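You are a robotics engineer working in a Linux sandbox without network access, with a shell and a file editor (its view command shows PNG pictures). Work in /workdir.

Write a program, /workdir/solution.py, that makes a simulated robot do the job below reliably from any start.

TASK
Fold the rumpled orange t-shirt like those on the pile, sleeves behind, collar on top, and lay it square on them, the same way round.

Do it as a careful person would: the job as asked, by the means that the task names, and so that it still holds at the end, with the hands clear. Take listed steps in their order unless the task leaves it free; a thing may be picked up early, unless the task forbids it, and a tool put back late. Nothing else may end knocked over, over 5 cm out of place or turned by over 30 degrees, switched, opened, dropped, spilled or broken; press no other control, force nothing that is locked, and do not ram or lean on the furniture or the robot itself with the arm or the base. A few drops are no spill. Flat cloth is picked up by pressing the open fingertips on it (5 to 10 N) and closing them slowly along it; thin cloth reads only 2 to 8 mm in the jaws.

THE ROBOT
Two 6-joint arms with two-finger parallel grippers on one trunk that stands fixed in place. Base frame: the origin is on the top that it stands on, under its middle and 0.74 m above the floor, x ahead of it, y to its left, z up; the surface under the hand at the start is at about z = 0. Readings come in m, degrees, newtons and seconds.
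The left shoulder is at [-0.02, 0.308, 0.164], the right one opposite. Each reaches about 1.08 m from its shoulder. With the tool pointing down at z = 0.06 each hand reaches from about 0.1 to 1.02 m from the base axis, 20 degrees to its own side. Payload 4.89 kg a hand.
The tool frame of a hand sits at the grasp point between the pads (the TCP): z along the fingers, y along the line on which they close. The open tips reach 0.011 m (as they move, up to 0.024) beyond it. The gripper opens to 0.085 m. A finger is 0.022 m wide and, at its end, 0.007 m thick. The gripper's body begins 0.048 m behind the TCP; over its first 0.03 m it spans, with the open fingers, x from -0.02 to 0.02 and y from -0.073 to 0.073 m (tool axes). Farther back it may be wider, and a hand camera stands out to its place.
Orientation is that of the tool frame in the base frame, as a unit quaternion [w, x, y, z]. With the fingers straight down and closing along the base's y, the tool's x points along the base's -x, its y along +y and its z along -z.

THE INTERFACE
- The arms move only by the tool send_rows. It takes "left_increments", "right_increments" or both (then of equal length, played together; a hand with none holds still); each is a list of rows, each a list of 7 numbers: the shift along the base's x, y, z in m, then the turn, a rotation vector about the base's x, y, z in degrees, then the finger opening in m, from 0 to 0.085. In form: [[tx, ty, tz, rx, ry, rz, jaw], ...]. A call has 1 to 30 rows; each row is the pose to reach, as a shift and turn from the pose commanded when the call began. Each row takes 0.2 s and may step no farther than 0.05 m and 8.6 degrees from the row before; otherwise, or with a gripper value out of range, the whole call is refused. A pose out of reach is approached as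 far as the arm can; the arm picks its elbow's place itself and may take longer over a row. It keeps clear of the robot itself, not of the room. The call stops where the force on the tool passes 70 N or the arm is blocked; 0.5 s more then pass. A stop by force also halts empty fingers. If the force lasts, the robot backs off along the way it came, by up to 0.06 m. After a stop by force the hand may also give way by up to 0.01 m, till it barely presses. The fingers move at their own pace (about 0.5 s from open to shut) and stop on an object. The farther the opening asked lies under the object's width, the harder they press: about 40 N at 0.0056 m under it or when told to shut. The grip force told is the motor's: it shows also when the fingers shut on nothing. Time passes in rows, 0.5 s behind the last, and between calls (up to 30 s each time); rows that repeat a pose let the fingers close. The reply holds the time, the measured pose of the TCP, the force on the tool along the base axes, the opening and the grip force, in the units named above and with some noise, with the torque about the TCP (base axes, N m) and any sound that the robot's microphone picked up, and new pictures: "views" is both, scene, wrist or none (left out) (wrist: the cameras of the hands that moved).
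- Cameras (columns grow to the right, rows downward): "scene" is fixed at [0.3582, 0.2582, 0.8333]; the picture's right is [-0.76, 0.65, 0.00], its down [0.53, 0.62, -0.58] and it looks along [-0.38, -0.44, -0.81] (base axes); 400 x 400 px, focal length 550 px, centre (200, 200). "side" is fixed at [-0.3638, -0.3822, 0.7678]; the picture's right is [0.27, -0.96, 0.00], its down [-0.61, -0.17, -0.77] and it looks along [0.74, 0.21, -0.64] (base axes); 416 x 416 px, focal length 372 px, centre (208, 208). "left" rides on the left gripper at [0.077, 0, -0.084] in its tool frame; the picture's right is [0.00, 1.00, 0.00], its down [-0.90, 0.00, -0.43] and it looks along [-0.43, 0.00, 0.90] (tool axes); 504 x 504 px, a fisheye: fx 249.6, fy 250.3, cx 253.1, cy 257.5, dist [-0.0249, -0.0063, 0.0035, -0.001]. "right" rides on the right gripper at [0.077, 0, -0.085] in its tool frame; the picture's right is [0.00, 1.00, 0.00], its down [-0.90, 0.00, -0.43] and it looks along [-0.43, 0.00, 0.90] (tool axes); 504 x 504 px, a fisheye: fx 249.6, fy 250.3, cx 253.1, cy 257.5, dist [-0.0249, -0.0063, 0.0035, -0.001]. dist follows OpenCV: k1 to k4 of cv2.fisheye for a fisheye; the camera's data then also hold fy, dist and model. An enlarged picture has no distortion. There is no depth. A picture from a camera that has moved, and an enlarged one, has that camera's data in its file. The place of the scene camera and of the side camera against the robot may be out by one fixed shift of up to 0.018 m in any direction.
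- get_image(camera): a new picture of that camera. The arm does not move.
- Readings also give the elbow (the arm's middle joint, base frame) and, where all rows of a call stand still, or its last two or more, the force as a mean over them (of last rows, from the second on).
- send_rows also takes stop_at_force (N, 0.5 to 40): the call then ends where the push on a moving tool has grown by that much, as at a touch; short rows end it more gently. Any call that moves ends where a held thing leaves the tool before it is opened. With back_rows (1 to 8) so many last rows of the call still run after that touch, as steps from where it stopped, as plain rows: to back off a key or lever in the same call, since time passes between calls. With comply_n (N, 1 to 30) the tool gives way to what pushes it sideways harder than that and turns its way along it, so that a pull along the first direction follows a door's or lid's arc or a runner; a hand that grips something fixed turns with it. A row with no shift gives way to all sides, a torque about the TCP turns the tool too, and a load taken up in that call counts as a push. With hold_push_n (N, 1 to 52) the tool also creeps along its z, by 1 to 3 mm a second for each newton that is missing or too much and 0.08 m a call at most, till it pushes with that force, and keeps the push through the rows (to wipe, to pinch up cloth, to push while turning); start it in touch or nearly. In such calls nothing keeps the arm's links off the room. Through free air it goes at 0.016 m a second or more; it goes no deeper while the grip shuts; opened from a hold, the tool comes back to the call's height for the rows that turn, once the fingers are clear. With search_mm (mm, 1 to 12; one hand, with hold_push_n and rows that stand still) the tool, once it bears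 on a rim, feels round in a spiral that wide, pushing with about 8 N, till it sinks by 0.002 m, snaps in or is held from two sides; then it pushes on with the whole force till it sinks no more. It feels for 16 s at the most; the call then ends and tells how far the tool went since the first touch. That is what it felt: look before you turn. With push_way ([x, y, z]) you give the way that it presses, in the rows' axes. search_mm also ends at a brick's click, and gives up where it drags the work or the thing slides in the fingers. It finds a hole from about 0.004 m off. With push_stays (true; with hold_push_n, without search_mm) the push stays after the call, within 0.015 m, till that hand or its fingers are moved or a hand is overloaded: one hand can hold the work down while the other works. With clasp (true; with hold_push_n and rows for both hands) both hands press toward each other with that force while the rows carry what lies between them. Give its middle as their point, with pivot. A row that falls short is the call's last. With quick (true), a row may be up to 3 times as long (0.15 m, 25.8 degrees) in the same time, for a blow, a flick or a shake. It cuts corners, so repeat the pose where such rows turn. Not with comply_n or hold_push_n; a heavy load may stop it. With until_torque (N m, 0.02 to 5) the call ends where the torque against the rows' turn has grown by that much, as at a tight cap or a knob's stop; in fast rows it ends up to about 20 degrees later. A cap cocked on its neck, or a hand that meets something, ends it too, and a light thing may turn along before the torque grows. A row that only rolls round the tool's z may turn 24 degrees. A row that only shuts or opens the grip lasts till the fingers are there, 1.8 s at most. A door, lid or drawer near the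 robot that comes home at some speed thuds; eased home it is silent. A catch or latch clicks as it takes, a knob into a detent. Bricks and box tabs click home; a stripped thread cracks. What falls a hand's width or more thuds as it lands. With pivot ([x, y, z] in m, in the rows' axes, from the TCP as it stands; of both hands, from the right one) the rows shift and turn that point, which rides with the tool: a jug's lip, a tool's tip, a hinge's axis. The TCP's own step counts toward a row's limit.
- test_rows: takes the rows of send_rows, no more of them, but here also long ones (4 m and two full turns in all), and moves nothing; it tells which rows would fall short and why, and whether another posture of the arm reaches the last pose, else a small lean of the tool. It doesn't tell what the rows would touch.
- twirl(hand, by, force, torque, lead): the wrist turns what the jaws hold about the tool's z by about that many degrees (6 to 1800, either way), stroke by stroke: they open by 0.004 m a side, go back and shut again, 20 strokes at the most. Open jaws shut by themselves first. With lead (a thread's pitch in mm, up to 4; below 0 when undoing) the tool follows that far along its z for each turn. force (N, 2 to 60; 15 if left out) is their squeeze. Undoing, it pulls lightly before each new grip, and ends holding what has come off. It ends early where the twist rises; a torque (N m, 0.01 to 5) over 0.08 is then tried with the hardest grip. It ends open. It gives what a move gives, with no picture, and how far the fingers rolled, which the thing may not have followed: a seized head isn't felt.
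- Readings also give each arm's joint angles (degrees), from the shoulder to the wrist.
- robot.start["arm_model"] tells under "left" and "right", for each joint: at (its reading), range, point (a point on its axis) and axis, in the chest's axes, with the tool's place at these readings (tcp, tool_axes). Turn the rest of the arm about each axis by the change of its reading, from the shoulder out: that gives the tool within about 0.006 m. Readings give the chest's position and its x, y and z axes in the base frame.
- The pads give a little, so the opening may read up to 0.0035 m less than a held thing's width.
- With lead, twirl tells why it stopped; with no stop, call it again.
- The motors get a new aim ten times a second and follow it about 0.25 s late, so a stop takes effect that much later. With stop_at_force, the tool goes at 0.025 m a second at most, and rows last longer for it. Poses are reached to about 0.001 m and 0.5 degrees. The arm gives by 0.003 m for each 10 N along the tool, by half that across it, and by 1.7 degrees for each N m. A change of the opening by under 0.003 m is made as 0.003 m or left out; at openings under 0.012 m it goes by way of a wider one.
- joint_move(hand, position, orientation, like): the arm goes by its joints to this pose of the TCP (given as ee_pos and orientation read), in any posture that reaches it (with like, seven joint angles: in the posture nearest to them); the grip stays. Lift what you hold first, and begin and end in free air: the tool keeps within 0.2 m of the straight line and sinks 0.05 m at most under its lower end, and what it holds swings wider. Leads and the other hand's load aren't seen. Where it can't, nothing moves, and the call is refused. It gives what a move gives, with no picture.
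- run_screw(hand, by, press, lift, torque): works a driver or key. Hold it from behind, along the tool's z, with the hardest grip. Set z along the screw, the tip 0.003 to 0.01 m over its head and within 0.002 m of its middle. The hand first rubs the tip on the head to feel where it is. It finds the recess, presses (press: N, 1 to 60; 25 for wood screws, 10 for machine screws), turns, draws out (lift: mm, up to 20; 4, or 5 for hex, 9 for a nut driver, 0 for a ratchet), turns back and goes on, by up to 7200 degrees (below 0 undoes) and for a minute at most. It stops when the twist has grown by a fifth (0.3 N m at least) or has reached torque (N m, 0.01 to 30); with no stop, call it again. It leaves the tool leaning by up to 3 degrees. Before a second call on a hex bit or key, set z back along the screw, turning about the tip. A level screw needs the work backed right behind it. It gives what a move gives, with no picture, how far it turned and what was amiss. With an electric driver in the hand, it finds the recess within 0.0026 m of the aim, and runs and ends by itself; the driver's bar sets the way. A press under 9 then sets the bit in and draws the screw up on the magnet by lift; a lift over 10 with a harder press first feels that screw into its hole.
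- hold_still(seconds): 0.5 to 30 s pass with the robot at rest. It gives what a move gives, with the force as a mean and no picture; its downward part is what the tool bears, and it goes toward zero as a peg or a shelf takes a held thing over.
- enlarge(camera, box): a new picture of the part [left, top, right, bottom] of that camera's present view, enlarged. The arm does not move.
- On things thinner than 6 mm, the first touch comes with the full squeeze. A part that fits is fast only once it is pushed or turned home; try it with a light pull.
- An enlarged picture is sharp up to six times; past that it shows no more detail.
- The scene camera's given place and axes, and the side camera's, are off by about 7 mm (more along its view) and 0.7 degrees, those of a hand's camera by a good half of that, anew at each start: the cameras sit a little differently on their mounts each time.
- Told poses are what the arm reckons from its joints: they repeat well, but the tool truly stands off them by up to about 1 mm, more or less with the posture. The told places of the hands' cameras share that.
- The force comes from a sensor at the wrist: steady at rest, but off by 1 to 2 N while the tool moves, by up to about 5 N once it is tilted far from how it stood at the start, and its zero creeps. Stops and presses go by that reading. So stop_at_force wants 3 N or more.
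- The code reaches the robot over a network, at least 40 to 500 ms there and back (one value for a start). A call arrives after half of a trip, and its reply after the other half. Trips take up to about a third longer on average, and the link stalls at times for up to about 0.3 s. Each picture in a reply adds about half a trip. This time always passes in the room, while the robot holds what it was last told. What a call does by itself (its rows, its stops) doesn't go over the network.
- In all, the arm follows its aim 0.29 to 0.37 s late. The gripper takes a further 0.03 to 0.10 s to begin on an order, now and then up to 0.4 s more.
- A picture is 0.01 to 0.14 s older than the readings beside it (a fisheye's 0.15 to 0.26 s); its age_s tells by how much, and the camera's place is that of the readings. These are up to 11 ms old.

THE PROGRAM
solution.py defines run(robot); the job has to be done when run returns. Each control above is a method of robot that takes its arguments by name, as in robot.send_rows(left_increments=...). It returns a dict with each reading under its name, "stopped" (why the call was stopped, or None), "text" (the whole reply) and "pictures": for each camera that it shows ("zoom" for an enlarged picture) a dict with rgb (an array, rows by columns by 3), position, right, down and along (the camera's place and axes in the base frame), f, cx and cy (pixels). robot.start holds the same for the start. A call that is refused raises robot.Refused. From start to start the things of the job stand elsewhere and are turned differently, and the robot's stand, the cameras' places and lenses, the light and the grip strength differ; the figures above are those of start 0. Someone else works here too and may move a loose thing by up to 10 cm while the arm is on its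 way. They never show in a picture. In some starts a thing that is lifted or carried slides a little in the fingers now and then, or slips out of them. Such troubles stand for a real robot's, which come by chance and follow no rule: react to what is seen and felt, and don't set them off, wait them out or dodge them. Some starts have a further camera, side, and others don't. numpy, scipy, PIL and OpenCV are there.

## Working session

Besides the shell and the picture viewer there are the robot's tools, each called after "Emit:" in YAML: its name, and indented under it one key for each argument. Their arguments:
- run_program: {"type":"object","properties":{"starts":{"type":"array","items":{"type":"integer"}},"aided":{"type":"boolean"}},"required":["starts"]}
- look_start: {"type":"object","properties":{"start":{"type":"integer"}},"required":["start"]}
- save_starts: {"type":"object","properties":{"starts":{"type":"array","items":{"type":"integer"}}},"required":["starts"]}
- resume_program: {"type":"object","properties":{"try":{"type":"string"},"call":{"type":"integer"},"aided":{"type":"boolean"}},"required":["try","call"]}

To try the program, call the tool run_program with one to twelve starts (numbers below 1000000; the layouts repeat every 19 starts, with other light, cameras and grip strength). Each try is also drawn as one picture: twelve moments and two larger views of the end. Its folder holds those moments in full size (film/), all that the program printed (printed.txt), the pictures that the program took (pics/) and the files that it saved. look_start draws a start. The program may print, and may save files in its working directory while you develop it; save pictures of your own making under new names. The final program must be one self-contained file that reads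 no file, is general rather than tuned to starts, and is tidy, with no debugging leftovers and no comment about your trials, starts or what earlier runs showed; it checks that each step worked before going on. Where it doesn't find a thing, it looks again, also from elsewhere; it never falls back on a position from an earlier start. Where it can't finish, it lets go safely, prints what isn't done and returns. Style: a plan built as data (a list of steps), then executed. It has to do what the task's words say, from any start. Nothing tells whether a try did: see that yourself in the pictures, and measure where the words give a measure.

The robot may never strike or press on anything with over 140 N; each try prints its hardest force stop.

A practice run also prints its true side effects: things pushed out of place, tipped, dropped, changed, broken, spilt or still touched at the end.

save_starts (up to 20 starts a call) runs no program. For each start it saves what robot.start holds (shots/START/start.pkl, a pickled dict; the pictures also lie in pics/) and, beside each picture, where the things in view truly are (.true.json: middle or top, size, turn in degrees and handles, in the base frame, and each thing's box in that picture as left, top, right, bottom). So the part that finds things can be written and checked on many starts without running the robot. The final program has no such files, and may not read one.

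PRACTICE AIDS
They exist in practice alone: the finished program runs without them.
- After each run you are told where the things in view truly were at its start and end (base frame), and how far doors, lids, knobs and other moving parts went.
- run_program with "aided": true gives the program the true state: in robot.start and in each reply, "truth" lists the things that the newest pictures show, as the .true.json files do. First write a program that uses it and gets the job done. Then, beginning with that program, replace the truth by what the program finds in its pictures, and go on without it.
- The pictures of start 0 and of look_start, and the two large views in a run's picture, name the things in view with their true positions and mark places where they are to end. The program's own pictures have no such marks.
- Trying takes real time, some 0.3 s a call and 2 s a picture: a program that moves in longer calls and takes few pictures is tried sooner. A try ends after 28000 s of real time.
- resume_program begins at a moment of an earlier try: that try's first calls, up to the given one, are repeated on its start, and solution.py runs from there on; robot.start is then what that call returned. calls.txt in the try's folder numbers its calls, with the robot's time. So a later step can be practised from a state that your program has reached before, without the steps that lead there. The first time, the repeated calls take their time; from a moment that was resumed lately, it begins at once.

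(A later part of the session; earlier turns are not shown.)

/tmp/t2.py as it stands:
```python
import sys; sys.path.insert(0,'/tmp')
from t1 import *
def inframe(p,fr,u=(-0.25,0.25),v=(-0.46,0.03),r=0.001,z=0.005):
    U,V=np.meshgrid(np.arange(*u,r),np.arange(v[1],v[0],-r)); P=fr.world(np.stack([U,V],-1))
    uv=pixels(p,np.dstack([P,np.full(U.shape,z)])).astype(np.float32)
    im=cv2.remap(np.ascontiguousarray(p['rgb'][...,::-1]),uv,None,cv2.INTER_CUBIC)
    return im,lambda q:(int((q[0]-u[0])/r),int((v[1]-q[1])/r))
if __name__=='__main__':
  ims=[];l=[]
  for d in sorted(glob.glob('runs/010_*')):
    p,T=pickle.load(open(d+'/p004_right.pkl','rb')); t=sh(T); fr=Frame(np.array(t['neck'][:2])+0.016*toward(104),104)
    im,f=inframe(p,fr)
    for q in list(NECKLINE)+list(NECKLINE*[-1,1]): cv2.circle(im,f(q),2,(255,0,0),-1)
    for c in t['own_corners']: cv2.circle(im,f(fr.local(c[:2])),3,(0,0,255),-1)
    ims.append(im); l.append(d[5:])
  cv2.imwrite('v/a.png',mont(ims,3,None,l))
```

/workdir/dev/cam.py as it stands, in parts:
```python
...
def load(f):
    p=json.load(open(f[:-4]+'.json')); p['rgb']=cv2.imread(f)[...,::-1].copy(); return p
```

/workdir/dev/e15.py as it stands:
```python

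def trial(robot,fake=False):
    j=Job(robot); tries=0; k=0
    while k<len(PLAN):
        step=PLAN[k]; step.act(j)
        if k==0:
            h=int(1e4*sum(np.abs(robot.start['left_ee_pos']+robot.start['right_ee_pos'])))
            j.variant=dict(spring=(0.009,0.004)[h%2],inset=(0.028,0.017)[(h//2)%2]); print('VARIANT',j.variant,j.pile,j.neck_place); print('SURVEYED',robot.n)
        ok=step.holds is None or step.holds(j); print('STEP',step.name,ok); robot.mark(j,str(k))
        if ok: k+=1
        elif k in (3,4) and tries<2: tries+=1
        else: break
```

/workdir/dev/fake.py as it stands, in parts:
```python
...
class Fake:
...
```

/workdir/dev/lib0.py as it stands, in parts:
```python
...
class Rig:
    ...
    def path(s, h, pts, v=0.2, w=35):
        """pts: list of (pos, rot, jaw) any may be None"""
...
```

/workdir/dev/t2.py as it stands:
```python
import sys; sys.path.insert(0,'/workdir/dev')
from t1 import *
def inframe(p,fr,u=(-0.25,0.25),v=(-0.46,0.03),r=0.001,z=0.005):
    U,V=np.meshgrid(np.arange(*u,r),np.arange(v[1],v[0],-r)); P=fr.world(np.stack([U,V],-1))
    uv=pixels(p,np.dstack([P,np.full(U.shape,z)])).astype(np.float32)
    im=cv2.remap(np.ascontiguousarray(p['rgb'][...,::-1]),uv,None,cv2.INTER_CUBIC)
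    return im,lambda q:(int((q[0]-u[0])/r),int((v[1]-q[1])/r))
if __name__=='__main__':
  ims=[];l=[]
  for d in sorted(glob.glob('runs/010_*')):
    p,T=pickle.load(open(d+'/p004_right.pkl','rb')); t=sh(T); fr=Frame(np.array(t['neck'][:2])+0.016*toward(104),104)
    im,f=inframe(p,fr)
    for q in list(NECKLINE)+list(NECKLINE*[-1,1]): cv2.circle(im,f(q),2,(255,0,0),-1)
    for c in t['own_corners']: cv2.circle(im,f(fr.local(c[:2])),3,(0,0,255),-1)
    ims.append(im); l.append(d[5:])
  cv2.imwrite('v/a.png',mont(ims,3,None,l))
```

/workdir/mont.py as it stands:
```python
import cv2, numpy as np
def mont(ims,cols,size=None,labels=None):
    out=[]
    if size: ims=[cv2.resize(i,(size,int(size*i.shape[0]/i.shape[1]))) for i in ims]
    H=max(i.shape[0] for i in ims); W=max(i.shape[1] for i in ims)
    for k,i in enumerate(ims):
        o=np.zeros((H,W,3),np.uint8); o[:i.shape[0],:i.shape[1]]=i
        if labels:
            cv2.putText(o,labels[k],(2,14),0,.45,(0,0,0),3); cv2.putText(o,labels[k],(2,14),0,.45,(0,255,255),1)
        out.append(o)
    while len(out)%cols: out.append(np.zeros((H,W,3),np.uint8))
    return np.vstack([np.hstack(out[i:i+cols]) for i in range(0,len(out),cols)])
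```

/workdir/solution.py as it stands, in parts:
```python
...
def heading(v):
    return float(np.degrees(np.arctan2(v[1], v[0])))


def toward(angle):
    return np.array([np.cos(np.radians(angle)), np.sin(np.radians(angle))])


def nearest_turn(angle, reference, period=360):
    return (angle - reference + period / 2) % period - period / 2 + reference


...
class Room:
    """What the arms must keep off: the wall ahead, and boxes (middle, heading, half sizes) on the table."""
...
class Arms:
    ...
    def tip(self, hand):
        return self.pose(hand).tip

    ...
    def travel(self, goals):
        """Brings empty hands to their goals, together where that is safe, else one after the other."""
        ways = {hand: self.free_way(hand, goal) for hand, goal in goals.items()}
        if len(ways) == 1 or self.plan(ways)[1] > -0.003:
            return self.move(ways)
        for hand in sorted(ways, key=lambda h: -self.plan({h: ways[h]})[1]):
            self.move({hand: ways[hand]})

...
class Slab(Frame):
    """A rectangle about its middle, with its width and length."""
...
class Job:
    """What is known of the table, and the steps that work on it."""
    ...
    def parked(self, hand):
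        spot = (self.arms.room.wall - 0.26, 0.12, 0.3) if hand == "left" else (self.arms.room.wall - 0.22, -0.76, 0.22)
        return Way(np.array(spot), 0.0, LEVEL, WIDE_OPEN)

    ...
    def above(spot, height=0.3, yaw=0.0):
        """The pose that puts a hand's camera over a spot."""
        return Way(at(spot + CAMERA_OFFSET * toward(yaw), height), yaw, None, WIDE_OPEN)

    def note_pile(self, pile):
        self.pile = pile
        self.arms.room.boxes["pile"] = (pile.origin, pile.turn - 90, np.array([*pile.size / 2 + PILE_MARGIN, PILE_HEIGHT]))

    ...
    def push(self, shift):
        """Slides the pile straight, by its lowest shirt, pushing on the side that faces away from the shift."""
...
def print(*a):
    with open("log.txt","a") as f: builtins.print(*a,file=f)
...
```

View /workdir/v/a.png

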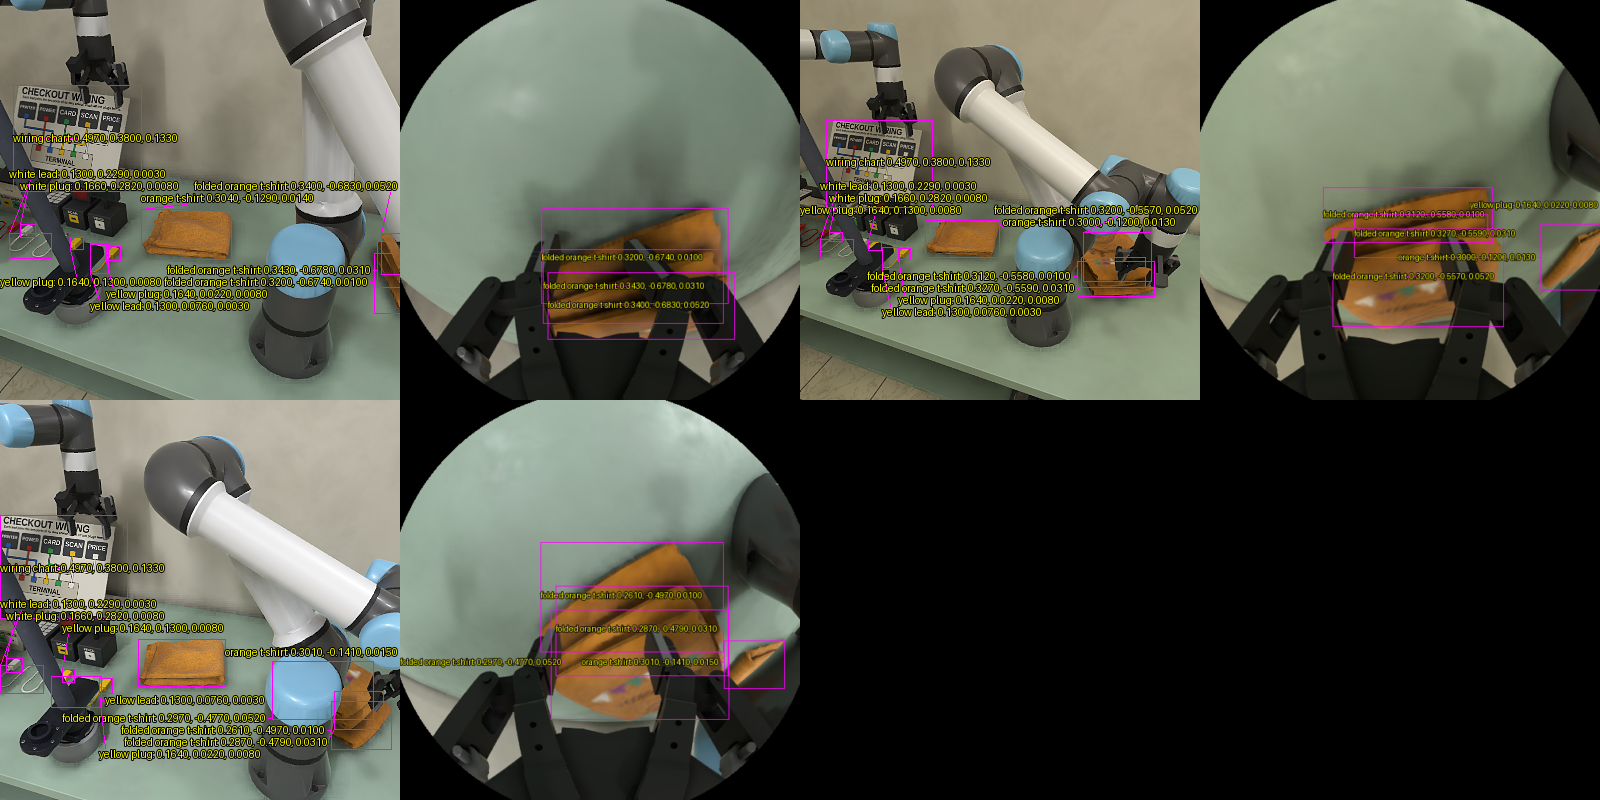

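```bash
cd /workdir && cat > /tmp/sp.py <<'E'
import sys,os,pickle,glob; sys.path[:0]=['/workdir','/workdir/dev']
os.chdir('/tmp/fk0')
import solution as S, fake, numpy as np
for s in (57,58,59,67,68,60,61,64,66,72):
    t,st=pickle.load(open(f'/workdir/runs/020_start{s}/state_5.pkl','rb')); F=fake.Fake(s%19); j=S.Job(F)
    j.arms.room=S.Room(**st['room'][1]); j.pile=S.Slab(**st['pile'][1]); j.neck_place=st['neck_place']; j.note_pile(j.pile)
    j.arms.travel({'left':j.parked('left'),'right':j.above(j.pile.origin,0.28)})
    mv=j.arms.move; out=[]
    def move(w,**k):
        q=w['right'][-3]; f=S.nearest_turn(q.yaw,S.heading(w['right'][-3].tip-w['right'][-4].tip),180); out.append('yaw %d fwd %d aside %d z %.3f dir %d'%(q.yaw,q.lean@S.toward(f),q.lean@S.toward(f+90),q.tip[2],S.heading(w['right'][-3].tip-w['right'][-4].tip)-f)); return mv(w,**k)
    j.arms.move=move
    j.push(S.toward(j.pile.turn) * (j.work_place - j.pile.origin)[0] / S.toward(j.pile.turn)[0]); j.push(j.work_place - j.pile.origin)
    print(s,out)
E
python3 /tmp/sp.py; python3 - <<'E'
import json
T=json.load(open('/workdir/shots/0/pics/000_scene.true.json'))
for t in T['things']:
    if 'folded' in t['name']: print(t)
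E
```

```text
57 ['yaw -14 fwd 14 aside 5 z 0.006 dir 0', 'yaw 74 fwd 14 aside 0 z 0.003 dir 15']
58 ['yaw 10 fwd 13 aside 6 z 0.006 dir 0', 'yaw -78 fwd 14 aside 0 z 0.003 dir -11']
59 ['yaw 16 fwd 14 aside 5 z 0.006 dir 0', 'yaw -73 fwd 14 aside 0 z 0.003 dir -16']
67 ['yaw 20 fwd 13 aside 6 z 0.006 dir 0', 'yaw -69 fwd 13 aside 0 z 0.003 dir -20']
68 ['yaw 20 fwd 13 aside 6 z 0.006 dir 0', 'yaw -68 fwd 14 aside 0 z 0.003 dir -21']
60 ['yaw -13 fwd 14 aside 0 z 0.003 dir 0', 'yaw 77 fwd 14 aside 0 z 0.003 dir 13']
61 ['yaw 0 fwd 14 aside 0 z 0.003 dir 0', 'yaw 90 fwd 14 aside 0 z 0.003 dir 0']
64 ['yaw 0 fwd 13 aside 12 z 0.010 dir 0', 'yaw -89 fwd 14 aside 0 z 0.003 dir 0']
66 ['yaw 10 fwd 13 aside 0 z 0.003 dir 0', 'yaw -80 fwd 13 aside 0 z 0.003 dir -10']
72 ['yaw 21 fwd 14 aside 0 z 0.003 dir 0', 'yaw -67 fwd 14 aside 0 z 0.003 dir -22']
```

```bash
cd /workdir && grep -l test_rows dev/*.py; sed -n 1,200p $(grep -l test_rows dev/*.py | tail -1) | grep -n -B8 -A14 test_rows | head -70; python3 fin.py 020 1 60,61,64,66,72 >/dev/null; python3 - <<'E'
import cv2,glob
from mont import mont
ims=[]
for s in (60,61,64,66,72):
    im=cv2.imread(sorted(glob.glob(f'runs/020_start{s}/film/*'))[-1]); ims+=[im]
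cv2.imwrite('v/a.png',mont(ims,5,360,['']*5))
E
```

```text
dev/e1.py
dev/e4.py
dev/e5.py
24-            rr,P=rows('right',p,yaw,t,jaw,via); args={'right_increments':rr}; PP={'right':P}
25-        else:
26-            c=np.array([rng.uniform(0.2,0.5),rng.uniform(-0.3,-0.1),rng.choice([0.03,0.03,0.2])]); a=np.radians(rng.uniform(30,150)); u=np.array([np.cos(a),np.sin(a),0])
27-            args={};PP={}
28-            for h,sg in (('left',1),('right',-1)):
29-                p=c+sg*u*0.03; via=c+sg*u*0.2
30-                yaw,t=rnd(h,via); yaw=float(np.clip(yaw,-170,170))
31-                args[h+'_increments'],PP[h]=rows(h,p,yaw,t,jaw,via)
32:        try: txt=robot.test_rows(**args)['text']
33-        except robot.Refused as e: txt='refused '+str(e)
34-        out.append((PP,txt,jaw,{h:(g.pos(h),g.rot(h).as_quat()) for h in HANDS}))
35-    pickle.dump(out,open('q.pkl','wb'))
36-def run(robot):
37-    g = Rig(robot)
38-    T=g.truth(); seed=int(abs(T['centre'][0])*1000+abs(T['centre'][1])*1e6)
39-    g.go(left=[([0.35,0.12,0.4],tool(0))],right=[([0.42,-0.5,0.3],tool(0))])
40-    queries(robot,g,seed)
41-    A=T['own_corners'][3]; a=near(hd(T['neck']-T['centre'])-187,0,360)
42-    g.go(right=[([0.36,-0.25,0.2],)])
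43-    g.pinch({'right':(A[:2]+rz([-0.004,-0.004],a),tool(a))})
44-    g.go(right=[([A[0],A[1],0.2],),([0.36,-0.1,0.5],tool(7))],v=0.22)
45-    g.go(right=[([0.38,-0.12,0.44],),([0.42,-0.55,0.06],)],v=0.2,left=[(None,None,None,6),([0.42,-0.2,0.28],tool(0,-25))])
46-    g.pic('left')
```

View /workdir/v/a.png

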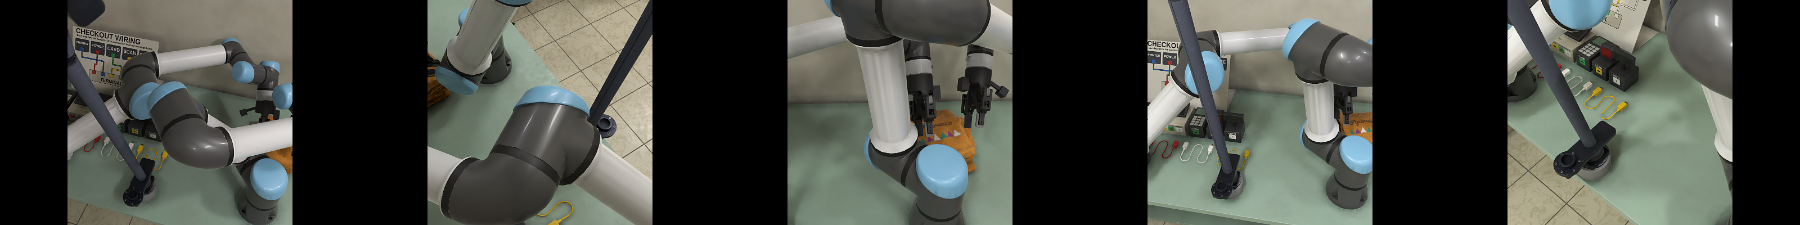

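```bash
cd /workdir; wc -l src/*.py dev/tail.py dev/e15.py; cat mk.sh; cat src/a_head.py src/b_arm.py
```

```text
   39 src/a_head.py
  106 src/b_arm.py
  277 src/c_move.py
  204 src/d_see.py
  346 src/e_job.py
   24 src/f_plan.py
   55 dev/tail.py
   12 dev/e15.py
 1063 total
#!/bin/bash
# usage: mk.sh exp [state pickles]  -> solution.py from src + dev/exp.py + dev/tail.py
cd /workdir; e=$1; shift; cat src/[a-y]_*.py dev/$e.py dev/tail.py > solution.py
[ $# -gt 0 ] && python3 -c "
import sys,pickle,base64
print('STATES=%r'%base64.b64encode(pickle.dumps([pickle.load(open(f,'rb')) for f in sys.argv[1:]])))" "$@" >> solution.py
exit 0
"""Fold the rumpled orange t-shirt like those on the pile and lay it square on top of them.

Lengths are in metres and angles in degrees, in the robot's base frame.
"""
from dataclasses import dataclass, field, replace
from itertools import combinations, product

import cv2
import numpy as np
from scipy import ndimage
from scipy.optimize import least_squares
from scipy.spatial.transform import Rotation

HANDS = ("left", "right")


class Setback(Exception):
    """A step did not turn out as it should."""


def unit(v):
    return np.asarray(v, float) / np.linalg.norm(v)


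def heading(v):
    return float(np.degrees(np.arctan2(v[1], v[0])))


def toward(angle):
    return np.array([np.cos(np.radians(angle)), np.sin(np.radians(angle))])


def nearest_turn(angle, reference, period=360):
    return (angle - reference + period / 2) % period - period / 2 + reference


def at(xy, z):
    return np.array([xy[0], xy[1], z], float)


# ---------------------------------------------------------------- the arms' shape

SHOULDER = np.array([0.06, -0.42, 0.164])    # of the right arm; the left one is its mirror image
UPPER_ARM, FOREARM = 0.425, 0.392
TIP = 0.0225                                 # from the TCP to the fingertips
UP = np.array([0.0, 0.0, 1.0])
LINKS = ("base", "shoulder", "upper", "elbow", "fore", "wrist1", "wrist2",
         "hand", "knuckles", "camera", "box", "fingers")
RADII = np.array([0.072, 0.062, 0.055, 0.062, 0.048, 0.052, 0.048, 0.042, 0.022, 0.03, 0.025, 0.012])
OWN_GAPS = (("base", "wrist1", 0.14), ("base", "fore", 0.145), ("base", "knuckles", 0.13),
            ("base", "fingers", 0.125), ("base", "camera", 0.128), ("upper", "knuckles", 0.115),
            ("upper", "camera", 0.10), ("upper", "hand", 0.135), ("upper", "box", 0.105),
            ("shoulder", "camera", 0.087), ("shoulder", "wrist2", 0.13), ("shoulder", "fore", 0.147),
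            ("shoulder", "knuckles", 0.097), ("shoulder", "fingers", 0.115))
MAST = np.array([[[0, 0, 0], [0, 0, 0.07]], [[-0.08, 0, 0.1], [0.045, 0, 0.1]], [[0, 0, 0.1], [-0.12, 0, 0.9]]])
MAST_RADII = np.array([0.045, 0.032, 0.025])


def attitude(yaw, lean):
    """Tool orientations: fingers down, turned by yaw, then leant toward the level vector lean (its length the angle)."""
    yaw, lean = np.atleast_1d(yaw), np.atleast_2d(lean)
    tilt = Rotation.from_rotvec(np.c_[lean[:, 1], -lean[:, 0], np.zeros(len(lean))], degrees=True)
    return tilt * Rotation.from_rotvec(np.outer(yaw, UP), degrees=True) * Rotation.from_quat([0, 1, 0, 0])


def arm_shape(hand, tips, yaws, leans):
    """The links' centre lines (poses, links, 2, 3), the room left to the joints' limits and the arm's heading."""
    mirror = np.array([1, -1 if hand == "left" else 1, 1])
    axes = attitude(yaws, leans).as_matrix()
    x, y, z = (axes[:, :, k] * mirror for k in range(3))
    tcp = tips * mirror - TIP * z
    wrist = tcp - 0.242 * z
    radius = np.linalg.norm((wrist - SHOULDER)[:, :2], axis=1)
    swing = np.arctan2(*(wrist - SHOULDER)[:, 1::-1].T) - np.arcsin(np.minimum(0.134 / radius, 1))
    ahead = np.c_[np.cos(swing), np.sin(swing), 0 * swing]
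    aside = np.cross(UP, ahead)
    bend = np.cross(z, aside)
    bend /= np.linalg.norm(bend, axis=1, keepdims=True)
    fifth = wrist - 0.1 * bend
    fourth = fifth - 0.127 * aside
    out, rise = ((fourth - SHOULDER) * ahead).sum(1), fourth[:, 2] - SHOULDER[2]
    reach = np.hypot(out, rise)
    knee = np.arccos(np.clip((reach ** 2 - UPPER_ARM ** 2 - FOREARM ** 2) / (2 * UPPER_ARM * FOREARM), -1, 1))
    lift = np.arctan2(out, rise) - np.arctan2(FOREARM * np.sin(knee), UPPER_ARM + FOREARM * np.cos(knee))
    root = SHOULDER + 0 * ahead
    elbow = root + UPPER_ARM * (np.sin(lift)[:, None] * ahead + np.cos(lift)[:, None] * UP)
    box = tcp - 0.1 * z - 0.045 * x
    lines = np.array([(root * [1, 1, 0], root), (root, root + 0.16 * aside),
                      (root + 0.138 * aside, elbow + 0.138 * aside), (elbow + 0.16 * aside, elbow - 0.01 * aside),
                      (elbow + 0.007 * aside, fourth), (fourth - 0.02 * aside, fifth), (fifth - 0.02 * bend, wrist),
                      (wrist - 0.02 * z, tcp - 0.075 * z), (tcp - 0.06 * z + 0.05 * y, tcp - 0.06 * z - 0.05 * y),
                      (tcp - 0.11 * z + 0.03 * x, tcp - 0.09 * z + 0.085 * x), (box, box),
                      (tcp - 0.075 * z, tcp + 0.012 * z)]).transpose(2, 0, 1, 3)
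    swing = np.degrees(swing) * mirror[1]
    roll = np.degrees(np.arctan2(-(x * np.cross(z, bend)).sum(1), -(x * bend).sum(1))) * mirror[1]
    roll = np.abs(nearest_turn(roll, swing - yaws))
    room = np.min([radius - 0.15, UPPER_ARM + FOREARM - 0.004 - reach, reach - 0.12, (172 - roll) / 400], axis=0)
    return lines * mirror, room, swing


def gap(one, other):
    """The distance between line segments (..., 2, 3)."""
    u, v = one[..., 1, :] - one[..., 0, :], other[..., 1, :] - other[..., 0, :]
    w = one[..., 0, :] - other[..., 0, :]
    uu, uv, vv, uw, vw = (np.einsum("...k,...k", a, b) for a, b in ((u, u), (u, v), (v, v), (u, w), (v, w)))
    s = np.clip((uv * vw - vv * uw) / (uu * vv - uv * uv + 1e-12), 0, 1)
    t = np.clip((uv * s + vw) / (vv + 1e-12), 0, 1)
    s = np.clip((uv * t - uw) / (uu + 1e-12), 0, 1)
    apart = w + s[..., None] * u - t[..., None] * v
    return np.sqrt(np.einsum("...k,...k", apart, apart))


@dataclass
class Room:
    """What the arms must keep off: the wall ahead, and boxes (middle, heading, half sizes) on the table."""
    wall: float = np.inf
    boxes: dict = field(default_factory=dict)
    caution: float = 0.0

    def height_at(self, spot):
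        return max([0.0] + [half[2] for middle, turn, half in self.boxes.values()
                            if (np.abs(np.array([toward(turn), toward(turn + 90)]) @ (spot - middle)) < half[:2] + 0.04).all()])

    def clearance(self, hand, tips, yaws, leans, other):
        """How much room each pose leaves; other holds the other arm's lines at each pose."""
        lines, room, _ = arm_shape(hand, tips, yaws, leans)
        first, second = ([LINKS.index(pair[k]) for pair in OWN_GAPS] for k in range(2))
        margins = [room, (gap(lines[:, first], lines[:, second]) - [pair[2] for pair in OWN_GAPS]).min(1)]
        outer = LINKS.index("fore")
        margins.append((gap(lines[:, outer:, None], MAST) - RADII[outer:, None] - MAST_RADII).min((1, 2)) - 0.015 - self.caution)
        few = slice(None, None, 1 + len(lines) // 120)
        spare = gap(lines[few, :, None], other[few, None]).min(0) - RADII[:, None] - RADII
        mine, theirs = np.nonzero(spare < max(0.2, spare.min() + 0.01))
        margins.append((gap(lines[:, mine], other[:, theirs]) - RADII[mine] - RADII[theirs]).min(1) - 0.015)
        margins.append((self.wall - lines[..., 0].max(2) - RADII).min(1) - 0.012)
        margins.append((lines[:, outer:-1, :, 2].min(2) - RADII[outer:-1]).min(1) - 0.005)
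        ends = np.concatenate([lines[:, outer:-1], lines[:, outer:-1].mean(2, keepdims=True)], 2)
        for middle, turn, half in self.boxes.values():
            shift = ends[..., :2] - middle
            beyond = np.stack([np.abs(shift @ toward(turn)), np.abs(shift @ toward(turn + 90)), ends[..., 2]], -1) - half
            distance = np.linalg.norm(np.maximum(beyond, 0), axis=-1) + np.minimum(beyond.max(-1), 0)
            margins.append((distance.min(2) - RADII[outer:-1]).min(1) - 0.005 - self.caution)
        self.margins = margins  # DEV
        return np.min(margins, axis=0)
```

```bash
cd /workdir; cat src/c_move.py
```

```text
# ---------------------------------------------------------------- moving

ROW_TIME, ROW_TURN, ROWS_A_CALL = 0.2, 8.0, 30
SPEED = 0.22
NODE_SPACING = 0.08
LEANS = np.array([(a, b) for a in range(-48, 49, 8) for b in range(-48, 49, 8) if np.hypot(a, b) <= 51], float)
PINCH_OPENING, PINCH_FORCE, HOVER = 0.04, 6.0, 0.07
PUSH_OPENING, FINGER_HALF = 0.055, 0.011
WIDE_OPEN, THINNEST_CLOTH = 0.085, 0.001


@dataclass
class Way:
    """A pose on a hand's way. Where yaw or jaw is None it stays as it is; where lean is None it is planned."""
    tip: np.ndarray
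    yaw: float = None
    lean: np.ndarray = None
    jaw: float = None
    liked: tuple = (0.0, 0.0)
    speed: float = SPEED


@dataclass
class Pinch:
    """Where to take the cloth: the jaws close along the heading across, give or take slack.

    later holds the ways that the hand will go with the cloth, their yaw counted from that of the pinch.
    """
    spot: np.ndarray
    across: float
    slack: float = 20
    height: float = 0.004
    later: list = ()
    liked: tuple = (0.0, 0.0)
    opening: float = PINCH_OPENING
    tilt: tuple = (0.0, 0.0)


class Arms:
    """Moves both arms, leaning the tools so that the links keep clear of each other and of the room."""

    def __init__(self, robot):
        self.robot = robot
        self.reading = robot.start
        self.room = Room()
        self.jaw = {hand: min(WIDE_OPEN, robot.start[hand + "_width"]) for hand in HANDS}
        self.holding = {}

    def rotation(self, hand):
        w, x, y, z = self.reading[hand + "_orientation"]
        return Rotation.from_quat([x, y, z, w])

    def pose(self, hand):
        rotation = self.rotation(hand)
        fingers = rotation.apply(UP)
        lean = fingers[:2] / max(np.hypot(*fingers[:2]), 1e-9) * np.degrees(np.arccos(min(1.0, -fingers[2])))
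        yaw = heading((attitude(0, lean)[0] * attitude(0, [0, 0])[0].inv()).inv().apply(rotation.apply([-1, 0, 0])))
        tip = np.array(self.reading[hand + "_ee_pos"]) + TIP * fingers
        swing = arm_shape(hand, tip[None], [yaw], [lean])[2][0]
        return Way(tip, nearest_turn(yaw, swing), lean, self.jaw[hand])

    def tip(self, hand):
        return self.pose(hand).tip

    def nodes(self, ways, starts):
        """Cuts the hands' ways into equally many short legs."""
        nodes = {hand: [starts[hand]] for hand in HANDS}
        for k in range(max(len(way) for way in ways.values())):
            goals = {}
            for hand in HANDS:
                last = nodes[hand][-1]
                goal = ways[hand][k] if k < len(ways.get(hand, ())) else last
                goals[hand] = replace(goal, yaw=last.yaw if goal.yaw is None else goal.yaw,
                                      jaw=last.jaw if goal.jaw is None else goal.jaw)
            lasts = {hand: nodes[hand][-1] for hand in HANDS}
            legs = max(1, *(int(np.ceil(max(np.linalg.norm(goals[h].tip - lasts[h].tip) / NODE_SPACING,
                                            abs(goals[h].yaw - lasts[h].yaw) / 35))) for h in HANDS))
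            for hand in HANDS:
                last, goal = lasts[hand], goals[hand]
                for share in np.arange(1, legs + 1) / legs:
                    nodes[hand].append(replace(goal, tip=last.tip + share * (goal.tip - last.tip),
                                               yaw=last.yaw + share * (goal.yaw - last.yaw),
                                               jaw=last.jaw + share * (goal.jaw - last.jaw),
                                               lean=goal.lean if share == 1 or goal.lean is last.lean else None))
        return nodes

    def best_leans(self, hand, nodes, others):
        """The smoothest leans that keep the hand's nodes clear, with their cost and the least clearance."""
        choices = [LEANS if node.lean is None else np.atleast_2d(node.lean) for node in nodes]
        which = np.repeat(np.arange(len(nodes)), [len(choice) for choice in choices])
        leans = np.vstack(choices)
        other = arm_shape(HANDS[hand == "left"], np.array([n.tip for n in others]), np.array([n.yaw for n in others]),
                          np.array([n.liked if n.lean is None else np.atleast_2d(n.lean)[0] for n in others]))[0]
        margin = self.room.clearance(hand, np.array([n.tip for n in nodes])[which],
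                                     np.array([n.yaw for n in nodes])[which], leans, other[which])
        cost = (((leans - np.array([n.liked for n in nodes])[which]) / 20) ** 2).sum(1) \
            + (np.maximum(0.02 - margin, 0) / 0.008) ** 2 + (np.maximum(-margin, 0) / 0.002) ** 2
        total, back = cost[which == 0], []
        for k in range(1, len(nodes)):
            step = total[:, None] + (((choices[k - 1][:, None] - choices[k]) / 12) ** 2).sum(2)
            back.append(step.argmin(0))
            total = step.min(0) + cost[which == k]
        picks = [total.argmin()]
        for pointers in reversed(back):
            picks.insert(0, pointers[picks[0]])
        planned = [replace(node, lean=choice[pick]) for node, choice, pick in zip(nodes, choices, picks)]
        return planned, total.min(), min(margin[which == k][pick] for k, pick in enumerate(picks))

    def plan(self, ways, starts=None):
        nodes = self.nodes(ways, starts or {hand: self.pose(hand) for hand in HANDS})
        planned, least = dict(nodes), {}
        for hand in list(ways) * len(ways):
            if least.get(hand, -1) < 0.005:
                planned[hand], _, least[hand] = self.best_leans(hand, nodes[hand], planned[HANDS[hand == "left"]])
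        return {hand: planned[hand] for hand in ways}, min(least.values())

    def move(self, ways, **options):
        """Takes the hands along their ways together."""
        planned, least = self.plan(ways)
        if least < -0.02:
            raise Setback("there is no clear way for the arms")
        times = [0.0]
        for k in range(1, len(next(iter(planned.values())))):
            legs = [(nodes[k - 1], nodes[k]) for nodes in planned.values()]
            turns = [np.hypot(b.yaw - a.yaw, np.linalg.norm(b.lean - a.lean)) * 1.05 for a, b in legs]
            lengths = [(np.linalg.norm(b.tip - a.tip) + TIP * np.radians(np.linalg.norm(b.lean - a.lean))) / b.speed
                       for a, b in legs]
            times.append(times[-1] + max(0.1, *lengths, max(turns) / ROW_TURN * ROW_TIME))
        moments = np.linspace(0, times[-1], int(np.ceil(times[-1] / ROW_TIME - 1e-6)) + 1)[1:]
        rows = {}
        for hand, nodes in planned.items():
            table = np.array([[*n.tip, n.yaw, *n.lean, n.jaw] for n in nodes])
            rows[hand] = np.stack([np.interp(moments, times, column) for column in table.T], 1)
        return self.play(rows, **options)

    def play(self, rows, **options):
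        """Sends rows of tip, yaw, lean and jaw, and checks that the hands got there and still hold their cloth."""
        origin = {hand: (np.array(self.reading[hand + "_ee_pos"]), self.rotation(hand)) for hand in rows}
        for first in range(0, len(next(iter(rows.values()))), ROWS_A_CALL):
            increments = {}
            for hand, table in rows.items():
                part = table[first:first + ROWS_A_CALL]
                turns = attitude(part[:, 3], part[:, 4:6])
                places = part[:, :3] - TIP * turns.apply(UP)
                increments[hand + "_increments"] = np.c_[places - origin[hand][0],
                                                         (turns * origin[hand][1].inv()).as_rotvec(degrees=True),
                                                         np.clip(part[:, 6], 0, WIDE_OPEN)].tolist()
                origin[hand], self.jaw[hand] = (places[-1], turns[-1]), part[-1, 6]
            self.reading = self.robot.send_rows(views="none", **increments, **options)
            if "leant on" in self.reading["text"]:
                self.room.caution += 0.01
                raise Setback("an arm touched something")
            short = max(np.linalg.norm(origin[hand][0] - self.reading[hand + "_ee_pos"]) for hand in rows)
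            if short > 0.012 and not options:
                raise Setback("an arm stopped short: " + str(self.reading["stopped"] or "out of reach"))
        return self.reading

    def on_the_spot(self, hands, lifts, jaw=None):
        """Rows that only lift the hands from where they are."""
        poses = {hand: self.pose(hand) for hand in hands}
        return {hand: np.array([[*pose.tip + lift * UP, pose.yaw, *pose.lean, pose.jaw if jaw is None else jaw]
                                for lift in lifts]) for hand, pose in poses.items()}

    def free_way(self, hand, goal):
        """A way through the air to the goal: up, round the arm's own base, and down."""
        start = self.pose(hand)
        base = SHOULDER[:2] * [1, -1 if hand == "left" else 1]
        a, b = start.tip[:2] - base, goal.tip[:2] - base
        if np.linalg.norm(a - b) < 0.02:
            return [goal]
        floor = 0.14 if np.linalg.norm(a - b) > 0.1 else min(start.tip[2], goal.tip[2]) + 0.04
        ways = []
        for share in (0.1, 0.5, 0.9):
            spot = a + share * (b - a)
            spot *= max(1, min(0.27, max(np.linalg.norm(a), np.linalg.norm(b)) + 0.05 * (share == 0.5)) / np.linalg.norm(spot)) \
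                if share == 0.5 else 1
            ways.append(Way(at(base + spot, max(floor, start.tip[2] + share * (goal.tip[2] - start.tip[2]))),
                            start.yaw + share * (goal.yaw - start.yaw), jaw=goal.jaw, liked=goal.liked, speed=0.24))
        return ways + [goal]

    def travel(self, goals):
        """Brings empty hands to their goals, together where that is safe, else one after the other."""
        ways = {hand: self.free_way(hand, goal) for hand, goal in goals.items()}
        if len(ways) == 1 or self.plan(ways)[1] > -0.003:
            return self.move(ways)
        for hand in sorted(ways, key=lambda h: -self.plan({h: ways[h]})[1]):
            self.move({hand: ways[hand]})

    def choose_pinches(self, pinches):
        """For each pinch the pose that suits it and the ways after it best."""
        starts = {hand: self.pose(hand) for hand in HANDS}
        for hand, pinch in pinches.items():
            starts[hand] = Way(at(pinch.spot, pinch.height), pinch.across - 90, np.array(pinch.liked), 0.0)
        chosen = {}
        for hand, pinch in pinches.items():
            swing = arm_shape(hand, starts[hand].tip[None], [0.0], [[0, 0]])[2][0]
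            options = []
            for off in np.linspace(-pinch.slack, pinch.slack, 2 * int(pinch.slack // 25) + 3):
                for flip in (-90, 90):
                    yaw = nearest_turn(pinch.across + flip + off, swing)
                    first = replace(starts[hand], yaw=yaw, liked=pinch.liked,
                                    lean=np.outer(np.arange(-32, 33, 8), toward(yaw)) + pinch.tilt)
                    ways = {h: [replace(way, yaw=(yaw if h == hand else starts[h].yaw) + (way.yaw or 0))
                                for way in p.later] or [first if h == hand else starts[h]] for h, p in pinches.items()}
                    nodes = self.nodes(ways, {**starts, hand: first})
                    keep = np.unique(np.linspace(0, len(nodes[hand]) - 1, 6).round().astype(int))
                    planned, cost, _ = self.best_leans(hand, *([nodes[h][k] for k in keep]
                                                               for h in (hand, HANDS[hand == "left"])))
                    effort = abs(yaw - self.pose(hand).yaw) / 120 + 2 * (off / max(pinch.slack, 1)) ** 2
                    options.append((cost + effort, planned[0]))
            starts[hand] = chosen[hand] = min(options, key=lambda option: option[0])[1]
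        return chosen

    def pinch(self, pinches, force=PINCH_FORCE, rows=3):
        """Presses the open fingertips on the cloth and closes them."""
        poses = self.choose_pinches(pinches)
        ways = {}
        for hand, pose in poses.items():
            low = replace(pose, tip=pose.tip + 0.004 * UP, jaw=pinches[hand].opening, speed=0.15)
            hover = replace(low, tip=pose.tip + HOVER * UP, lean=None, liked=tuple(pose.lean), speed=SPEED)
            ways[hand] = self.free_way(hand, hover) + [low]
        if len(ways) == 1 or self.plan(ways)[1] > -0.003:
            self.move(ways)
        else:
            for hand in sorted(ways, key=lambda h: -self.plan({h: ways[h]})[1]):
                self.move({hand: ways[hand]})
        self.play(self.on_the_spot(poses, [0] * rows), hold_push_n=force, push_way=[0, 0, -1])
        self.play(self.on_the_spot(poses, [0.0005], jaw=0.0))
        self.holding.update({hand: pose.yaw for hand, pose in poses.items()})
        self.check_grips()

    def check_grips(self):
        for hand in self.holding:
            if self.reading[hand + "_width"] < THINNEST_CLOTH:
                raise Setback(f"the {hand} hand holds no cloth")

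    def carry(self, ways):
        """Moves hands that hold cloth; the ways' yaws count from those of the pinches."""
        self.move({hand: [replace(w, yaw=None if w.yaw is None else self.holding[hand] + w.yaw) for w in way]
                   for hand, way in ways.items()})
        self.check_grips()

    def lower(self):
        """Brings hands that hold cloth straight down, to where it can be let go without a fall."""
        tips = {hand: self.tip(hand) for hand in self.holding}
        self.move({hand: [Way(at(tip, min(tip[2], 0.03 + self.room.height_at(tip[:2]))))] for hand, tip in tips.items()})

    def let_go(self, opening=PINCH_OPENING, sweep=(0.0, 0.0)):
        """Opens the jaws and draws them off the cloth, first along the level sweep and then up."""
        hands, self.holding = list(self.holding), {}
        self.play(self.on_the_spot(hands, [0.0005], jaw=opening))
        poses = {hand: self.pose(hand) for hand in hands}
        self.move({hand: [Way(pose.tip + at(0.7 * np.array(sweep), 0.012), liked=tuple(pose.lean), speed=0.12),
                          Way(pose.tip + at(sweep, 0.07), liked=tuple(pose.lean / 2))] for hand, pose in poses.items()})

    def slide(self, hand, touch, facing, shift):
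        """Pushes a thing by the shift with both open fingertips, low on its side at touch, leaning so that they go first."""
        ahead, other = toward(facing), self.pose(HANDS[hand == "left"])
        touch = touch - FINGER_HALF * ahead
        track = np.linspace(touch - 0.025 * ahead, touch + shift, 12)
        others = np.repeat(arm_shape(HANDS[hand == "left"], other.tip[None], [other.yaw], [other.lean])[0], len(track), 0)
        swing = arm_shape(hand, at(track[6], 0)[None], [0.0], [[0, 0]])[2][0]
        options = []
        for flip, forward, aside in product((0, 180), (8, 14, 22), (0, -6, 6, -12, 12)):
            yaw, lean = nearest_turn(facing + flip, swing), forward * ahead + aside * toward(facing + 90)
            height = np.radians(FINGER_HALF * forward + (PUSH_OPENING / 2 + 0.007) * abs(aside))
            margin = self.room.clearance(hand, np.c_[track, np.full(len(track), height)], np.full(len(track), yaw),
                                         np.tile(lean, (len(track), 1)), others).min()
            cost = (max(0.012 - margin, 0) / 0.004) ** 2 + (aside / 10) ** 2 + ((forward - 14) / 10) ** 2
            options.append((cost + abs(yaw - self.pose(hand).yaw) / 240, yaw, lean, height))
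        _, yaw, lean, height = min(options, key=lambda option: option[0])
        back = track[-1] - 0.025 * ahead
        ways = [Way(at(spot, z), yaw, lean, PUSH_OPENING, speed=speed) for spot, z, speed in (
            (track[0], 0.115, SPEED), (track[0], height, 0.18), (touch, height, 0.08), (track[-1], height, 0.11),
            (back, height + 0.005, 0.1), (back, 0.115, SPEED))]
        self.move({hand: self.free_way(hand, ways[0]) + ways[1:]})
```

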